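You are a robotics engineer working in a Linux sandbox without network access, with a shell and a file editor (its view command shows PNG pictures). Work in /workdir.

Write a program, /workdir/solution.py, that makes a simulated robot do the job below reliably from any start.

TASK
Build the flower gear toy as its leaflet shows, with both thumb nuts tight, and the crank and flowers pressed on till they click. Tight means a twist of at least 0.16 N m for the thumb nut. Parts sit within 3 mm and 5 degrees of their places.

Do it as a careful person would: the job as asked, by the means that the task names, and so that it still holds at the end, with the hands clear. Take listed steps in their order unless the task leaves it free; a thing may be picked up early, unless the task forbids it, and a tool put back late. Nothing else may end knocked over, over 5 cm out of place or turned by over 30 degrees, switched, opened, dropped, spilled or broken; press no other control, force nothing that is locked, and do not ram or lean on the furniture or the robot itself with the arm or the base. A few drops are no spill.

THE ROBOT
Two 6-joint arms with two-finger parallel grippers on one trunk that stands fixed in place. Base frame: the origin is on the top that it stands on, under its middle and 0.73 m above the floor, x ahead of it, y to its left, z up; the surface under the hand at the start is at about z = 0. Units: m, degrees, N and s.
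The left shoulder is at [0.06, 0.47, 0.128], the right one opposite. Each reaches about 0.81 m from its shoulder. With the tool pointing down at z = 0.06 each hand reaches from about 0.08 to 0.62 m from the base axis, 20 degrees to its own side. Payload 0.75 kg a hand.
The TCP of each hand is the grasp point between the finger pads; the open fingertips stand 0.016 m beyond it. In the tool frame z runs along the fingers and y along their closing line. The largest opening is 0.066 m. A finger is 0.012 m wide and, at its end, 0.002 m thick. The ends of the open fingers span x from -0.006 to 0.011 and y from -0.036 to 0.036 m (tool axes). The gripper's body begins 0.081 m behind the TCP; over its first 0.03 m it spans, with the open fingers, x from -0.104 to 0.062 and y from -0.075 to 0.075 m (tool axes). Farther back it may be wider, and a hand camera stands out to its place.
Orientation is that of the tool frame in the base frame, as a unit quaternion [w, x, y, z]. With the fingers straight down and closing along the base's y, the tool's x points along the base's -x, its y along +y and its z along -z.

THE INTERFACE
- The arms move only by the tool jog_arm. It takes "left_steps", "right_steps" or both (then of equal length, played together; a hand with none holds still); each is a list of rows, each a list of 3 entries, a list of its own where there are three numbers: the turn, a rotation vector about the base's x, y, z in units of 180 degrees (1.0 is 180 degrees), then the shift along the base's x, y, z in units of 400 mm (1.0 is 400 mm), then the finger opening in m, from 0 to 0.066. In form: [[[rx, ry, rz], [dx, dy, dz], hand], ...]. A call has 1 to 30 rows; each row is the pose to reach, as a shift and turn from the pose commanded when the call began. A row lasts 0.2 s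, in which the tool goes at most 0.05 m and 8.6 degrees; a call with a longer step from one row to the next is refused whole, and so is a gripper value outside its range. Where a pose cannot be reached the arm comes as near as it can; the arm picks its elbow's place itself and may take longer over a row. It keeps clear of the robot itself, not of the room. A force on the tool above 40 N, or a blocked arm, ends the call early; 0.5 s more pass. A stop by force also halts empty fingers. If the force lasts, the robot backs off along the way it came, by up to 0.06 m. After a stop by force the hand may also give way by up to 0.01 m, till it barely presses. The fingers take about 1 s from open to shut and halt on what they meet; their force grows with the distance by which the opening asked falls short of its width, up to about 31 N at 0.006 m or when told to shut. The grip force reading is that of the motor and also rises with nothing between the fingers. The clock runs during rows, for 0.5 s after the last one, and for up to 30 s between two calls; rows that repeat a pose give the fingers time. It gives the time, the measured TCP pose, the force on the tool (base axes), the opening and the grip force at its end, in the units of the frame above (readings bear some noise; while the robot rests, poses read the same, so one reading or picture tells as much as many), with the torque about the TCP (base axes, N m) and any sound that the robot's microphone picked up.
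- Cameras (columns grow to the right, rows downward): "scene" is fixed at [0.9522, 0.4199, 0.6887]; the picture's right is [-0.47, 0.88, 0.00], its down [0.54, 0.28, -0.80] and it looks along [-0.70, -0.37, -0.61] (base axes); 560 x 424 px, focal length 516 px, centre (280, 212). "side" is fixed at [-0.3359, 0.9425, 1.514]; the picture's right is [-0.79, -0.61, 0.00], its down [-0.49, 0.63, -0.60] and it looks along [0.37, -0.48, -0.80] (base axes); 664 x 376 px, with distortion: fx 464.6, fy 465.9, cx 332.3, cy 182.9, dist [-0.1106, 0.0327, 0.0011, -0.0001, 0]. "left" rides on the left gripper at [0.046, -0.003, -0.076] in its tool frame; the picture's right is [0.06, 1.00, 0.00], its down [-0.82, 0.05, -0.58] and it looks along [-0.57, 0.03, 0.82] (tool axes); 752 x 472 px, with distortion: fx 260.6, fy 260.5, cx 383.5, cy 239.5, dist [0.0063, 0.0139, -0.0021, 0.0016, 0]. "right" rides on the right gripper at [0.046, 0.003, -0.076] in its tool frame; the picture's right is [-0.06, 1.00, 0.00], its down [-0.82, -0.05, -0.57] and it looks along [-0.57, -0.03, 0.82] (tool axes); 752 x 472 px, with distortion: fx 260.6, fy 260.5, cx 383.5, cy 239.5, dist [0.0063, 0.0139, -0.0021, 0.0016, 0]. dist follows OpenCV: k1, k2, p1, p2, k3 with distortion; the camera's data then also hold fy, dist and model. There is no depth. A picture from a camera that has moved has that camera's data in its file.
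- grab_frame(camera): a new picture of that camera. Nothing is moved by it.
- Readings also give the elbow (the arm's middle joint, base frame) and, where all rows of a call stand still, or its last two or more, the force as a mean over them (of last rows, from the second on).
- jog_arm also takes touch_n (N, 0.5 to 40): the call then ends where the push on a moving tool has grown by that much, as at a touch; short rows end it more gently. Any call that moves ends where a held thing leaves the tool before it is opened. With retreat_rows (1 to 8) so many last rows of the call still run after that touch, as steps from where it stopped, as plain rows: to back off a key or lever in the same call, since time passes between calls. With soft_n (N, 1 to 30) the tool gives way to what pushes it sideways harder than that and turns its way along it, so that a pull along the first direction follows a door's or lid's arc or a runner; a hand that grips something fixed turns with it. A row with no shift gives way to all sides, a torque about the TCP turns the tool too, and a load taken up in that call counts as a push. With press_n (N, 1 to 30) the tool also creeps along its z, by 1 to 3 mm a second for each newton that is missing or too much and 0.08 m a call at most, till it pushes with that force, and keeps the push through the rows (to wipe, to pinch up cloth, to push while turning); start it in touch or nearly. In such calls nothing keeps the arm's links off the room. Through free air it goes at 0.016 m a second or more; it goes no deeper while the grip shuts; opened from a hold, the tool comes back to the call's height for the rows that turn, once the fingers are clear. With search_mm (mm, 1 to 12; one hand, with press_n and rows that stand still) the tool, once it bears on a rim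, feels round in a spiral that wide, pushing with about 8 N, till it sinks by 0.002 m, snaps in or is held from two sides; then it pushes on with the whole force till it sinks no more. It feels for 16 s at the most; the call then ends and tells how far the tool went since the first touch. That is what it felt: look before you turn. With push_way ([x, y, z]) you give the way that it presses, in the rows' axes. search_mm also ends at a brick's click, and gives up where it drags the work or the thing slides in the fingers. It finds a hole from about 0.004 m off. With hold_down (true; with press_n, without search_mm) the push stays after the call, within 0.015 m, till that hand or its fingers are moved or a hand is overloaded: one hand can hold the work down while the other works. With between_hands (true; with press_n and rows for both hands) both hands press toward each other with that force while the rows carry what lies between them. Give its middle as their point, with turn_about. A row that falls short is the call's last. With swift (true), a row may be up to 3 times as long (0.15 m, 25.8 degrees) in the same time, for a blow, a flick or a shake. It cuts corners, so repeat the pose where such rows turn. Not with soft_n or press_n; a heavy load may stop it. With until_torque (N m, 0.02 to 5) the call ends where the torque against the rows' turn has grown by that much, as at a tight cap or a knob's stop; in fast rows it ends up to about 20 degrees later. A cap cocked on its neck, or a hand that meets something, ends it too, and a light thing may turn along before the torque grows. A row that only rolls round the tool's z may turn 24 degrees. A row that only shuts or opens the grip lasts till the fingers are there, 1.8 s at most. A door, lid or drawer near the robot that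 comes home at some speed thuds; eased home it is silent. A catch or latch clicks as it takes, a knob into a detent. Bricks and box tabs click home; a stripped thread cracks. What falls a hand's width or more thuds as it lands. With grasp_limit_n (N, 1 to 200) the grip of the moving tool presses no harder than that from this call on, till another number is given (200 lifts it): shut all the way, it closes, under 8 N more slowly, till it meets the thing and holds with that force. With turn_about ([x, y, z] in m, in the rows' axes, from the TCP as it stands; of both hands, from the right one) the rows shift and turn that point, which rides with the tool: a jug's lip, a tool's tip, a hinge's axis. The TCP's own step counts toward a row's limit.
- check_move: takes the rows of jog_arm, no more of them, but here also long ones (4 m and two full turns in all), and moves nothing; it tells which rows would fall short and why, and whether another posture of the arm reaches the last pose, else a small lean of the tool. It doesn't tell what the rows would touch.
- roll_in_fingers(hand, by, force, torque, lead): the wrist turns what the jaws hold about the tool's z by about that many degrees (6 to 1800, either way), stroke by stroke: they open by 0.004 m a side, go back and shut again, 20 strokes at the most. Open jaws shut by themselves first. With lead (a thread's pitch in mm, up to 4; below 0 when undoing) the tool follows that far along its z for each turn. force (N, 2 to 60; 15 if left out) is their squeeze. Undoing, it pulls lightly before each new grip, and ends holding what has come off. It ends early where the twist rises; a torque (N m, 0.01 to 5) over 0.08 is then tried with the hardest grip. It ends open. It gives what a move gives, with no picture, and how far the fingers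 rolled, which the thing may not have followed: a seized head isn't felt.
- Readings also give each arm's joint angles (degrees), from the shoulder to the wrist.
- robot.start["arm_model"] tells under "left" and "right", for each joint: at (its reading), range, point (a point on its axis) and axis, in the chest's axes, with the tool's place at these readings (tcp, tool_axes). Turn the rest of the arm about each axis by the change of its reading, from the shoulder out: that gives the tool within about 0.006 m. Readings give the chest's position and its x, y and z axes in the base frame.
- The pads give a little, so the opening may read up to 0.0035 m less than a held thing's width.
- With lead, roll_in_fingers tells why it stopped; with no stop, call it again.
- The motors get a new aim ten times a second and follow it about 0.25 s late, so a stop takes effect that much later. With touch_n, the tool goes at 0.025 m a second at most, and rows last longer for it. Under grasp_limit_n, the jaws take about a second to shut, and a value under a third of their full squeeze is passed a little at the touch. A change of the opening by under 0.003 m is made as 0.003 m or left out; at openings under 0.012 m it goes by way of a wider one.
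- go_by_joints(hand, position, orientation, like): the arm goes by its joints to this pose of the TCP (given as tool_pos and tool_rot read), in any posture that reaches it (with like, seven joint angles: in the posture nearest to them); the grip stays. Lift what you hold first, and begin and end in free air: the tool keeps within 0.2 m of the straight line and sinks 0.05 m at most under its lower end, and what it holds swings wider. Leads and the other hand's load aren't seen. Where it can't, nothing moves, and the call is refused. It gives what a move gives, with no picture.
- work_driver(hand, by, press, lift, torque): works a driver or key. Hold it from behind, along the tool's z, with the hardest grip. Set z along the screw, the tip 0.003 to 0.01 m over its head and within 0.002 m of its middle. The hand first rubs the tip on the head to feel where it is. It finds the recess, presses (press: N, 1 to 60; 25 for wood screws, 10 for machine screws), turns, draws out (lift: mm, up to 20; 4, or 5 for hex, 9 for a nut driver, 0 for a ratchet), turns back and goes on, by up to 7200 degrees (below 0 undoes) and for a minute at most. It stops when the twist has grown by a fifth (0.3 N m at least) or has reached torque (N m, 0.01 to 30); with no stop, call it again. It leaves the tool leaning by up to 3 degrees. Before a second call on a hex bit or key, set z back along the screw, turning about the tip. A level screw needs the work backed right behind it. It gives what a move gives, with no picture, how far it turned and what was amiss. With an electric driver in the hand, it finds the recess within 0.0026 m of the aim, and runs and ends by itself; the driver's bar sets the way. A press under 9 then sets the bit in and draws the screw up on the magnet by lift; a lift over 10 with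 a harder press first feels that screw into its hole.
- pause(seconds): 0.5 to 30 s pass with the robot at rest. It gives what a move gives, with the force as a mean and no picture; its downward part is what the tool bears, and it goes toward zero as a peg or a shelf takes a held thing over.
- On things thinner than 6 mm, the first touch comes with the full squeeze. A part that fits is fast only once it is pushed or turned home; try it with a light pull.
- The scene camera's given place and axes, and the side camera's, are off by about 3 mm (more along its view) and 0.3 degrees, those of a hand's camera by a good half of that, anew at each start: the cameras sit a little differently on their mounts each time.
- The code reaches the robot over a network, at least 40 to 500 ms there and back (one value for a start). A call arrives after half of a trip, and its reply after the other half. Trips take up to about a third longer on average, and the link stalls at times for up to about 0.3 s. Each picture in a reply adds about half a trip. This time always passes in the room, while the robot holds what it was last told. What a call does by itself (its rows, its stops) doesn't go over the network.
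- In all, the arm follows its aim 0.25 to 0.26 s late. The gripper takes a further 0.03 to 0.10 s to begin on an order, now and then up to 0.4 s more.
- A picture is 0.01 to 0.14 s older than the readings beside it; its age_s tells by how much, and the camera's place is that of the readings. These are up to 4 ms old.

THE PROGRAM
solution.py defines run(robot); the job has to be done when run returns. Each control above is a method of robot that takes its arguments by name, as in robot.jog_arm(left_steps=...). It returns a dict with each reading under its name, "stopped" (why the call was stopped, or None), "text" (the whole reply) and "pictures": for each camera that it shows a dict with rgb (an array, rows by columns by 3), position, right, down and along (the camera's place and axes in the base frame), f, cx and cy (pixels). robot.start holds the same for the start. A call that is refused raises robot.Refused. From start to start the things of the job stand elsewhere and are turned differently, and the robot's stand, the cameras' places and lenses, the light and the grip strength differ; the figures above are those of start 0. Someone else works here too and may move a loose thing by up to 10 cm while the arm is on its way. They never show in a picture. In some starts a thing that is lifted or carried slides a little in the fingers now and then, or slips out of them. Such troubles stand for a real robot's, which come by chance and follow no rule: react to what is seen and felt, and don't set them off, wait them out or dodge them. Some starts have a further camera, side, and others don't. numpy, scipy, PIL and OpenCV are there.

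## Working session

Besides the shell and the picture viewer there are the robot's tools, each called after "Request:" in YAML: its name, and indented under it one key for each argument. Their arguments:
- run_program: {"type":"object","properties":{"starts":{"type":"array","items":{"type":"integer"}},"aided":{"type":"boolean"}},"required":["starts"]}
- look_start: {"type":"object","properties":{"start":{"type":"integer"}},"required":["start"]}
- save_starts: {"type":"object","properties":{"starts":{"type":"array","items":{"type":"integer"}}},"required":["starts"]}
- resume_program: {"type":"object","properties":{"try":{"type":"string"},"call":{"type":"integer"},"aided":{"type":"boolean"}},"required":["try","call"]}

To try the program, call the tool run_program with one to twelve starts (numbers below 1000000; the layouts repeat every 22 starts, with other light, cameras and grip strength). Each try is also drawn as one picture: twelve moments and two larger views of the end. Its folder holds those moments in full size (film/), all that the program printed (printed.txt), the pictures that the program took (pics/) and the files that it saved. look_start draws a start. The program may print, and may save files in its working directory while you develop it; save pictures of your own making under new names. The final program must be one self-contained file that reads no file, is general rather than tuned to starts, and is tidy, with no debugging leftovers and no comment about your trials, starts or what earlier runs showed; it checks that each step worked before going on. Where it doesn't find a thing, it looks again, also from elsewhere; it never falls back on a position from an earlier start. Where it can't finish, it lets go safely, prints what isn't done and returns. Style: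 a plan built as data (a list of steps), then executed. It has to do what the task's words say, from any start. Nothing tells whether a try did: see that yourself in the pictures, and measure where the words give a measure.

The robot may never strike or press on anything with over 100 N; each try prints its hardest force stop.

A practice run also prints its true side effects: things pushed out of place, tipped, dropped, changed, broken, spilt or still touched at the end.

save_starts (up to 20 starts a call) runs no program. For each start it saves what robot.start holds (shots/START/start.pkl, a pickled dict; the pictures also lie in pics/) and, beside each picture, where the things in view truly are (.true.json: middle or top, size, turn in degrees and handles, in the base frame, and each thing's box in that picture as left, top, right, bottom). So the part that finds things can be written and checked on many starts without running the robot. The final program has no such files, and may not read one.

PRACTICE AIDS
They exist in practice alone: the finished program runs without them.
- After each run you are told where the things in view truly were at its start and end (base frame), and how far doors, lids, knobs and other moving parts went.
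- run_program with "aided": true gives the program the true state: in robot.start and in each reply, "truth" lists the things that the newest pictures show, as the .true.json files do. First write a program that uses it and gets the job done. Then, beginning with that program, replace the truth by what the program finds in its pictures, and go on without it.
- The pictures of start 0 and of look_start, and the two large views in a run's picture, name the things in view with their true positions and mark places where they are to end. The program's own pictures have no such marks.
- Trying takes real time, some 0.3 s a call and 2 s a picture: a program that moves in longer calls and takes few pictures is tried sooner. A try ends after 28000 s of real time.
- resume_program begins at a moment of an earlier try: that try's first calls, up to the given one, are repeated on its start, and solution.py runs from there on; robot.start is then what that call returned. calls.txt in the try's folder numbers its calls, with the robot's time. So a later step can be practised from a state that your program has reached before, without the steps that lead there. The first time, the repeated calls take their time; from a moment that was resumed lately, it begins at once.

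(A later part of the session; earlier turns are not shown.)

```bash
cd /workdir; for s in 44 45 49 50; do echo == $s; awk '/STEP 12/,/STEP 16/' runs/031_start$s/log.txt | grep -E "peck|bear|first|  nut|TROUBLE" | cut -c1-90 | awk '{ if ($1=="nut") printf " | %s %.1f %.1f", $2,$3,$4; else printf "\n%s", $0 }' | head -24; echo; done
```

```text
== 44

  peck [-0. -0.] [ 0.64 -1.38  8.26 -0.04 -0.11  0.02] [-2.3, -2.3, 15.5]
  first turn 8.261245849981528 2.932822928041695 157.48571776204616 | 0.12 6.7 6.5
TROUBLE start_nut ('right',) call 271 the right nut did not stay on its stud
TROUBLE start_nut ('right',) call 308 the right nut was not found
TROUBLE start_nut ('right',) call 349 the right nut was not found
TROUBLE start_nut ('right',) call 384 the right nut was not found
TROUBLE start_nut ('right',) call 425 the right nut was not found
TROUBLE start_nut ('right',) call 460 the right nut was not found
== 45

  peck [-0. -0.] [-0.18 -0.23  7.84 -0.05  0.16 -0.03] [-4.9, -6.0, 15.1]
  first turn 7.8438486188837615 6.614895110350908 157.39380787483137 | 0.84 6.7 7.0 | 0.84 6.1 6.0 | 0.74 5.1 5.1 | 0.74 4.2 4.2 | 0.73 3.3 3.3 | 0.75 2.4 2.3 | 0.76 1.4 1.4 | 0.82 0.6 0.5 | 0.80 0.4 0.4
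  peck [-0. -0.] [ 1.66 -2.75 10.16 -0.15  0.   -0.44] [-4.0, 7.2, 15.1]
  peck [-0. -0.] [-0.09 -2.99 10.3  -0.23  0.15 -0.13] [-3.4, 4.9, 14.1]
  peck [-0. -0.] [ 0.75 -2.14 10.47 -0.36  0.06 -0.06] [-3.9, 4.6, 14.5]
  peck [-0. -0.] [ 0.21 -0.03  8.02 -0.09 -0.04 -0.3 ] [-5.8, 6.0, 11.5]
  first turn 8.022789884676044 6.242334902221515 157.9781852000278 | 0.86 6.7 7.1 | 0.83 6.2 6.2 | 0.82 5.3 5.5 | 0.83 4.6 4.6 | 0.82 3.7 3.7 | 0.82 2.8 2.9 | 0.77 2.0 2.1 | 0.84 1.1 1.1 | 0.76 0.6 0.6
== 49

  peck [-0. -0.] [-0.3  -1.24  7.52 -0.44 -0.03 -0.01] [-2.8, -2.9, 14.7]
  first turn 7.51926218695386 6.173285169302055 157.75559811821154 | 0.81 6.7 6.7 | 0.82 5.8 5.8 | 0.75 4.9 4.9 | 0.79 4.0 3.8 | 0.80 2.9 3.0 | 0.74 2.1 2.0 | 0.71 1.1 1.2 | 0.77 0.3 0.3 | 0.76 0.0 0.0
  peck [-0. -0.] [-0.72  0.02  7.96  0.21  0.17 -0.29] [0.4, -1.3, 13.0]
  first turn 7.961409085523165 6.496748028578452 157.68364054886754 | 0.84 6.7 7.3 | 0.87 6.4 6.5 | 0.87 5.6 5.5 | 0.86 4.6 4.6 | 0.85 3.7 3.6 | 0.78 2.7 2.7 | 0.73 1.8 1.8 | 0.82 0.9 1.0 | 0.75 0.8 0.7
== 50

  peck [-0. -0.] [-1.   -0.75  7.77  0.07  0.17  0.05] [-6.9, -8.3, 14.6]
  first turn 7.766128697929915 6.185713292210494 157.50294371571633 | 0.89 6.7 7.0 | 0.58 6.1 5.9 | 0.62 5.0 5.3 | 0.85 4.4 4.1 | 0.57 3.2 3.2 | 0.77 2.3 2.6 | 0.83 1.7 1.7 | 0.71 0.8 0.7 | 0.71 0.4 0.5
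  peck [-0. -0.] [-1.47  1.5   8.07 -0.12  0.04 -0.37] [-2.3, 3.4, 15.6]
  first turn 8.072899481278945 3.366213941476474 157.90995628844942 | 0.84 6.7 7.2 | 0.85 6.3 6.4 | 0.84 5.5 5.5 | 0.82 4.6 4.6 | 0.77 3.7 3.6 | 0.80 2.7 2.7 | 0.75 1.8 1.9 | 0.72 1.0 0.8 | 0.77 0.5 0.7
```

```bash
cd /workdir; for s in 44 45 47 48 49 50; do echo == $s; grep -E "^STEP|look.*False|base again" runs/031_start$s/log.txt | awk '/^STEP/{s=$2" "$3; next} {print s": "$0}' | cut -c1-110 | head -14; done; cat dev/stats.py | head -40
```

```text
== 44
2 fit_axle:   look 32 {'flower': False, 'gear b': True, 'base': True, 'strip': True} 1.4
3 fit_axle:   look 36 {'gear b': False, 'base': True, 'strip': True, 'flower': True} 0.7
9 fit_gear:   look 60 {'gear b': False, 'base': True, 'strip': True, 'flower': True} 1.3
9 fit_gear:   look 61 {'gear b': False, 'base': True, 'strip': True, 'flower': True} 1.8
11 fit_strip:   look 68 {'gear b': False, 'base': True, 'strip': True} 20.6
12 start_nut:   look 75 {'gear b': False, 'base': True} 4.0
12 start_nut:   base again {'base': True, 'flower board': True}
12 start_nut:   look 95 {'strip': False, 'gear b': True, 'base': True} 1.6
12 start_nut:   look 96 {'strip': False, 'gear b': True, 'base': True} 1.0
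12 start_nut:   look 98 {'strip': False, 'gear b': True, 'base': True, 'flower': True} 0.4
12 start_nut:   look 99 {'strip': False, 'gear b': True, 'base': True} 0.4
12 start_nut:   look 100 {'strip': False, 'gear b': True, 'base': True} 1.6
12 start_nut:   look 103 {'strip': False, 'gear b': True, 'base': True} 2.5
12 start_nut:   look 104 {'strip': False, 'gear b': True, 'base': True} 0.4
== 45
3 fit_axle:   look 35 {'flower': False, 'strip': True, 'base': True} 1.1
15 tighten_nut:   base again {'base': True, 'gear board': True}
17 fit_cap:   look 118 {'flower': False, 'gear b': True, 'base': True} 0.5
19 fit_cap:   base again {'base': True, 'flower board': True}
== 47
0 survey_table:   look 18 {'gear b': False, 'strip': True, 'base': True} 7.0
3 fit_axle:   look 40 {'gear b': False, 'strip': True, 'base': True} 1.0
6 fit_gear:   look 51 {'gear b': False, 'strip': True, 'base': True} 3.1
11 fit_strip:   look 81 {'flower': False, 'strip': True, 'base': True} 11.5
14 start_nut:   look 101 {'flower': False, 'base': True} 5.0
17 fit_cap:   base again {'base': False, 'flower board': True}
17 fit_cap:   look 132 {'base': False, 'flower': True} 0.1
18 fit_cap:   look 145 {'flower': False, 'base': True} 2.3
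== 48
0 survey_table:   look 27 {'gear b': False, 'base': True, 'flower': True, 'strip': True} 7.0
2 fit_axle:   look 35 {'flower': False, 'base': True, 'gear b': True, 'strip': True} 4.9
3 fit_axle:   look 38 {'gear b': False, 'base': True, 'flower': True, 'strip': True} 1.3
3 fit_axle:   look 39 {'gear b': False, 'base': True, 'flower': True, 'strip': True} 1.2
3 fit_axle:   look 40 {'gear b': False, 'base': True, 'flower': True, 'strip': True} 0.6
5 fit_axle:   look 45 {'flower': False, 'base': True, 'gear b': True, 'strip': True} 3.2
11 fit_strip:   look 83 {'gear b': False, 'base': True, 'strip': True} 5.4
12 start_nut:   look 101 {'flower': False, 'base': True, 'gear b': True} 1.1
12 start_nut:   look 103 {'strip': False, 'base': True, 'gear b': True} 1.8
12 start_nut:   look 104 {'strip': False, 'base': True, 'gear b': True} 1.0
12 start_nut:   look 107 {'strip': False, 'base': True, 'flower': True, 'gear b': True} 4.5
12 start_nut:   look 108 {'strip': False, 'base': True, 'flower': True} 0.7
12 start_nut:   look 109 {'strip': False, 'base': True, 'flower': True, 'gear b': True} 0.2
12 start_nut:   look 111 {'strip': False, 'base': True, 'flower': True} 1.1
== 49
3 fit_axle:   look 37 {'gear b': False, 'flower': True, 'base': True, 'strip': True} 2.5
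3 fit_axle:   look 38 {'gear b': False, 'flower': True, 'base': True, 'strip': True} 0.7
3 fit_axle:   look 39 {'gear b': False, 'flower': True, 'base': True, 'strip': True} 0.9
5 fit_axle:   look 44 {'gear b': False, 'flower': True, 'base': True} 1.3
6 fit_gear:   look 50 {'flower': False, 'base': True, 'gear b': True, 'strip': True} 1.8
7 fit_gear:   look 56 {'flower': False, 'base': True, 'gear b': True, 'strip': True} 5.5
7 fit_gear:   look 60 {'gear b': False, 'base': True} 1.3
11 fit_strip:   look 79 {'gear b': False, 'base': True, 'strip': True} 15.2
14 start_nut:   look 97 {'gear b': False, 'base': True} 1.5
17 fit_cap:   look 116 {'flower': False, 'base': True, 'gear b': True} 5.9
17 fit_cap:   look 118 {'flower': False, 'base': True, 'gear b': True} 1.2
20 fit_cap:   look 134 {'gear b': False, 'base': True} 4.9
21 fit_sign:   base again {'base': True, 'flower board': True}
21 fit_sign:   look 139 {'gear b': False, 'base': True} 4.2
== 50
3 fit_axle:   look 35 {'flower': False, 'base': True, 'gear b': True, 'strip': True} 1.0
7 fit_gear:   look 51 {'gear b': False, 'base': True, 'flower': True, 'strip': True} 3.3
7 fit_gear:   look 52 {'flower': False, 'base': True, 'strip': True} 3.8
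7 fit_gear:   look 55 {'flower': False, 'base': True, 'strip': True} 2.8
8 fit_gear:   look 63 {'gear b': False, 'base': True, 'strip': True} 2.2
8 fit_gear:   look 64 {'gear b': False, 'base': True, 'strip': True} 3.0
8 fit_gear:   look 65 {'gear b': False, 'base': True, 'strip': True} 5.7
9 fit_gear:   look 68 {'gear b': False, 'base': True, 'flower': True, 'strip': True} 2.1
9 fit_gear:   look 69 {'gear b': False, 'base': True, 'strip': True} 0.3
9 fit_gear:   look 70 {'gear b': False, 'base': True, 'flower': True, 'strip': True} 1.7
9 fit_gear:   look 71 {'flower': False, 'base': True, 'gear b': True, 'strip': True} 1.6
9 fit_gear:   look 72 {'gear b': False, 'base': True, 'strip': True} 0.3
9 fit_gear:   look 73 {'gear b': False, 'base': True, 'flower': True, 'strip': True} 0.1
9 fit_gear:   look 74 {'gear b': False, 'flower': False, 'base': True, 'strip': True} 0.4
import sys,re,glob,collections,numpy as np
np.set_printoptions(precision=1,suppress=True,linewidth=200)
def nums(s): return np.array([float(x) for x in re.findall(r'-?\d+\.?\d*(?:e-?\d+)?',s)])
P=collections.defaultdict(list); S=collections.defaultdict(list); Ls=collections.defaultdict(list); H=collections.defaultdict(list); D=collections.defaultdict(list)
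for f in sorted(sum((glob.glob(f'/workdir/runs/{r}*/log.txt') for r in sys.argv[1:]),[])):
    for blk in open(f).read().split('STEP ')[1:]:
        head=blk.split('\n')[0]; k=head.split()[1]
        if k=='fit_cap': k='crank' if 'crank' in head else 'flower'
        if 'peck' in blk: P[k].append(blk.count('  peck')); Ls[k].append(blk.count(' leg '))
        for m in re.findall(r'  seated (.*)',blk): S[k].append(nums(m))
        for m in re.findall(r'  held (.*)',blk): H[k].append(nums(m))
        d=re.findall(r'  down (.*)',blk)
        if d: D[k].append((len(d),nums(d[-1])[2]))
for k in P:
    print(k,'pecks',dict(sorted(collections.Counter(P[k]).items())),'legs',dict(collections.Counter(Ls[k])))
    if D[k]: d=np.array(D[k]); print('   downs',dict(collections.Counter(d[:,0].astype(int).tolist())),'z %.1f..%.1f'%(d[:,1].min(),d[:,1].max()))
    if S[k]: s=np.array(S[k]); print('   seated agr %.2f..%.2f'%(s[:,0].min(),s[:,0].max()),'min',s[:,1:].min(0),'max',s[:,1:].max(0))
    if H[k]: s=np.array(H[k]); print('   held agr %.2f..%.2f'%(s[:,0].min(),s[:,0].max()),'min',s[:,1:].min(0),'max',s[:,1:].max(0))
```

```bash
cd /workdir; python3 dev/stats.py 031; awk '/STEP 11/,/STEP 12/' runs/031_start4[57]/log.txt | cut -c1-150; cat dev/t_plan.py | head -50
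```

```text
fit_axle pecks {1: 28, 2: 1, 3: 1} legs {1: 30}
   downs {1: 30} z -2.0..-0.3
   seated agr 0.30..0.61 min [-0.9 -1.  -1.3 -2.6 -0.8 -0.3] max [0.4 1.  0.1 1.9 0.6 0.3]
fit_gear pecks {1: 23, 2: 4, 3: 1, 9: 1, 11: 1} legs {1: 24, 2: 6}
   downs {1: 30} z 0.0..1.6
   seated agr 0.52..0.72 min [-0.9 -0.5  0.6 -1.4 -0.6 -0.4] max [0.4 0.9 1.6 0.2 0.8 1.2]
   held agr 0.52..0.69 min [-1.5 -0.1 -1.4 -0.4 -1.5 -2.7] max [2.  0.2 0.1 1.7 3.  3.5]
fit_strip pecks {1: 6} legs {1: 6}
   downs {1: 6} z 0.3..1.1
   seated agr 0.87..0.91 min [-0.7 -0.8  0.9 -0.2 -0.5  0. ] max [0.4 1.  1.4 0.1 0.3 0.1]
   held agr 0.83..0.90 min [-1.6 -0.1 -2.3 -0.  -0.3 -0.3] max [ 0.4  0.1 -0.   0.1  0.1  0.1]
start_nut pecks {1: 7, 3: 1, 4: 1} legs {3: 2, 1: 4, 2: 3}
   held agr 0.59..0.87 min [-2.4 -0.7 -2.8 -0.3 -0.9 -6.2] max [1.6 0.4 1.3 0.6 6.3 4.3]
flower pecks {1: 9, 2: 2, 4: 2, 5: 1, 7: 2} legs {1: 14, 3: 1, 2: 1}
   seated agr 0.38..0.79 min [-1.1 -0.8 -0.3 -0.7 -2.7 -0.9] max [ 0.7  0.7  1.3  1.  -0.1 11.2]
   held agr 0.22..0.71 min [-1.6 -0.2 -1.2 -1.6 -1.6 -3. ] max [0.3 0.2 1.4 1.7 2.  1.9]
crank pecks {1: 1, 2: 1, 3: 1, 14: 1} legs {2: 3, 1: 1}
   seated agr 0.68..0.70 min [-0.1 -1.8  0.5 -0.6 -1.3 -0.5] max [1.2 0.2 1.2 0.5 0.3 0.5]
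   held agr 0.62..0.77 min [-1.2 -0.4 -1.6 -1.2 -3.2 -3.4] max [0.6 0.9 0.7 1.5 3.2 2.9]
fit_sign pecks {2: 1, 8: 1, 15: 1, 47: 1} legs {1: 4}
   downs {1: 3, 2: 1} z -1.0..3.4
   seated agr 0.57..0.74 min [-1.7 -0.5 -1.7 -1.4 -0.5  0.2] max [0.2 0.2 0.6 1.2 1.5 0.5]
   held agr 0.39..0.71 min [-1.1 -1.1 -0.8 -1.4 -4.9 -0.7] max [1.7 0.7 0.8 1.9 1.9 1.2]
STEP 11 fit_strip [] call 252 t 523.1 real 545 cpu 32
  plan 6.6 1 legs, checks 6
 leg right hold 30.0 from [395.81 -12.2   14.  ] tilt0 yaw89 to [296.91 -36.57  37.  ] tilt0 yaw86 (43.0, 38.0)
  look 81 {'base': True, 'gear b': True, 'strip': True} 9.6
  grasp [ 1.06 -0.13 -0.46 -0.09  0.17 -0.09] width 29.4 30.0
  look 82 {'base': True, 'gear b': True} 0.8
  held 0.89 [ 0.18 -0.04 -1.12  0.04 -0.07  0.08]
  look 83 {'base': True, 'gear b': True} 0.4
  held 0.89 [ 0.02  0.   -0.05  0.    0.02  0.  ]
  peck [-0. -0.] [-0.47 -0.7   8.9  -0.44  0.11  0.02] [1.4, 2.1, 2.4]
  down [-0.34  0.53  0.97  0.06  0.01  0.03] [2.0, 4.1, 14.8]
  look 84 {'base': True, 'gear b': True} 0.6
  seated 0.89 [ 0.36  0.57  0.99 -0.1   0.32  0.01]
STEP 12 start_nut ['right'] call 267 t 553.4 real 581 cpu 33
STEP 11 fit_strip [] call 254 t 424.4 real 470 cpu 32
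  plan 6.3 1 legs, checks 6
 leg left hold 30.0 from [398.38  26.66  14.  ] tilt0 yaw-90 to [305.17  39.46  37.  ] tilt0 yaw-89 (43.0, 38.0)
  look 81 {'flower': False, 'strip': True, 'base': True} 11.5
  grasp [ 0.05 -0.36 -0.49 -0.06  0.02  0.12] width 29.3 30.0
  look 82 {'base': True, 'flower': True} 5.8
  held 0.88 [-0.62  0.09 -2.23 -0.04  0.04  0.08]
  look 83 {'base': True, 'flower': True} 2.9
  held 0.89 [ 0.02  0.   -0.06 -0.02  0.02 -0.  ]
  peck [-0. -0.] [-0.72  0.85  8.81  0.49  0.23  0.03] [-4.4, 6.1, 1.6]
  down [-0.19  0.41  1.13 -0.04  0.03  0.04] [0.5, -1.5, 11.3]
  look 84 {'base': True, 'flower': True} 1.2
  seated 0.89 [-0.66  0.96  1.2   0.13  0.03  0.01]
STEP 12 start_nut ['right'] call 269 t 449.0 real 501 cpu 33
from ovs import *
import i_plan,k_job,h_bench
i_plan.log=print
def describe(T): return 'tilt%d yaw%d'%(angle_between(T[:3,2],-Z)/DEG,np.arctan2(-T[0,1],T[1,1])/DEG)
b=bench_of('027_start2',20); part=b.parts['crank']
goals=b.survey.frame('base')@pose((HOLES['green'],AXLE_LINE,HUB_TOP))@spins(24)
def plan():
    leg=Planner(b,part,goals,SIDE,4.0).first_leg()
    print(leg.hand,leg.grip.hold.width,leg.start[:3,3],describe(leg.start@leg.grip.tool),leg.end[:3,3],describe(leg.end@leg.grip.tool),leg.opening)
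    print('   J',backward(leg.hand,leg.start@leg.grip.tool)/DEG,backward(leg.hand,leg.end@leg.grip.tool)/DEG)
    return leg
leg=plan(); part.leave(leg.end); print(leg.end); F=leg.end; leg=plan()
for tw in ([0.9,-1,1.6,3,1,1],[0,0,0,3,0,0],[0,0,-1,0,0,0],[0,0,0,0,0,1]):
    part.leave(nudged(F,np.array(tw)*[1,1,1,DEG,DEG,DEG])); plan()
for g in grips_of(CRANK): 
    if abs(abs(g.tool[0,1])-1)<0.01: print(g.hold.width,g.tool[:3,1],g.tool[:3,2])
```

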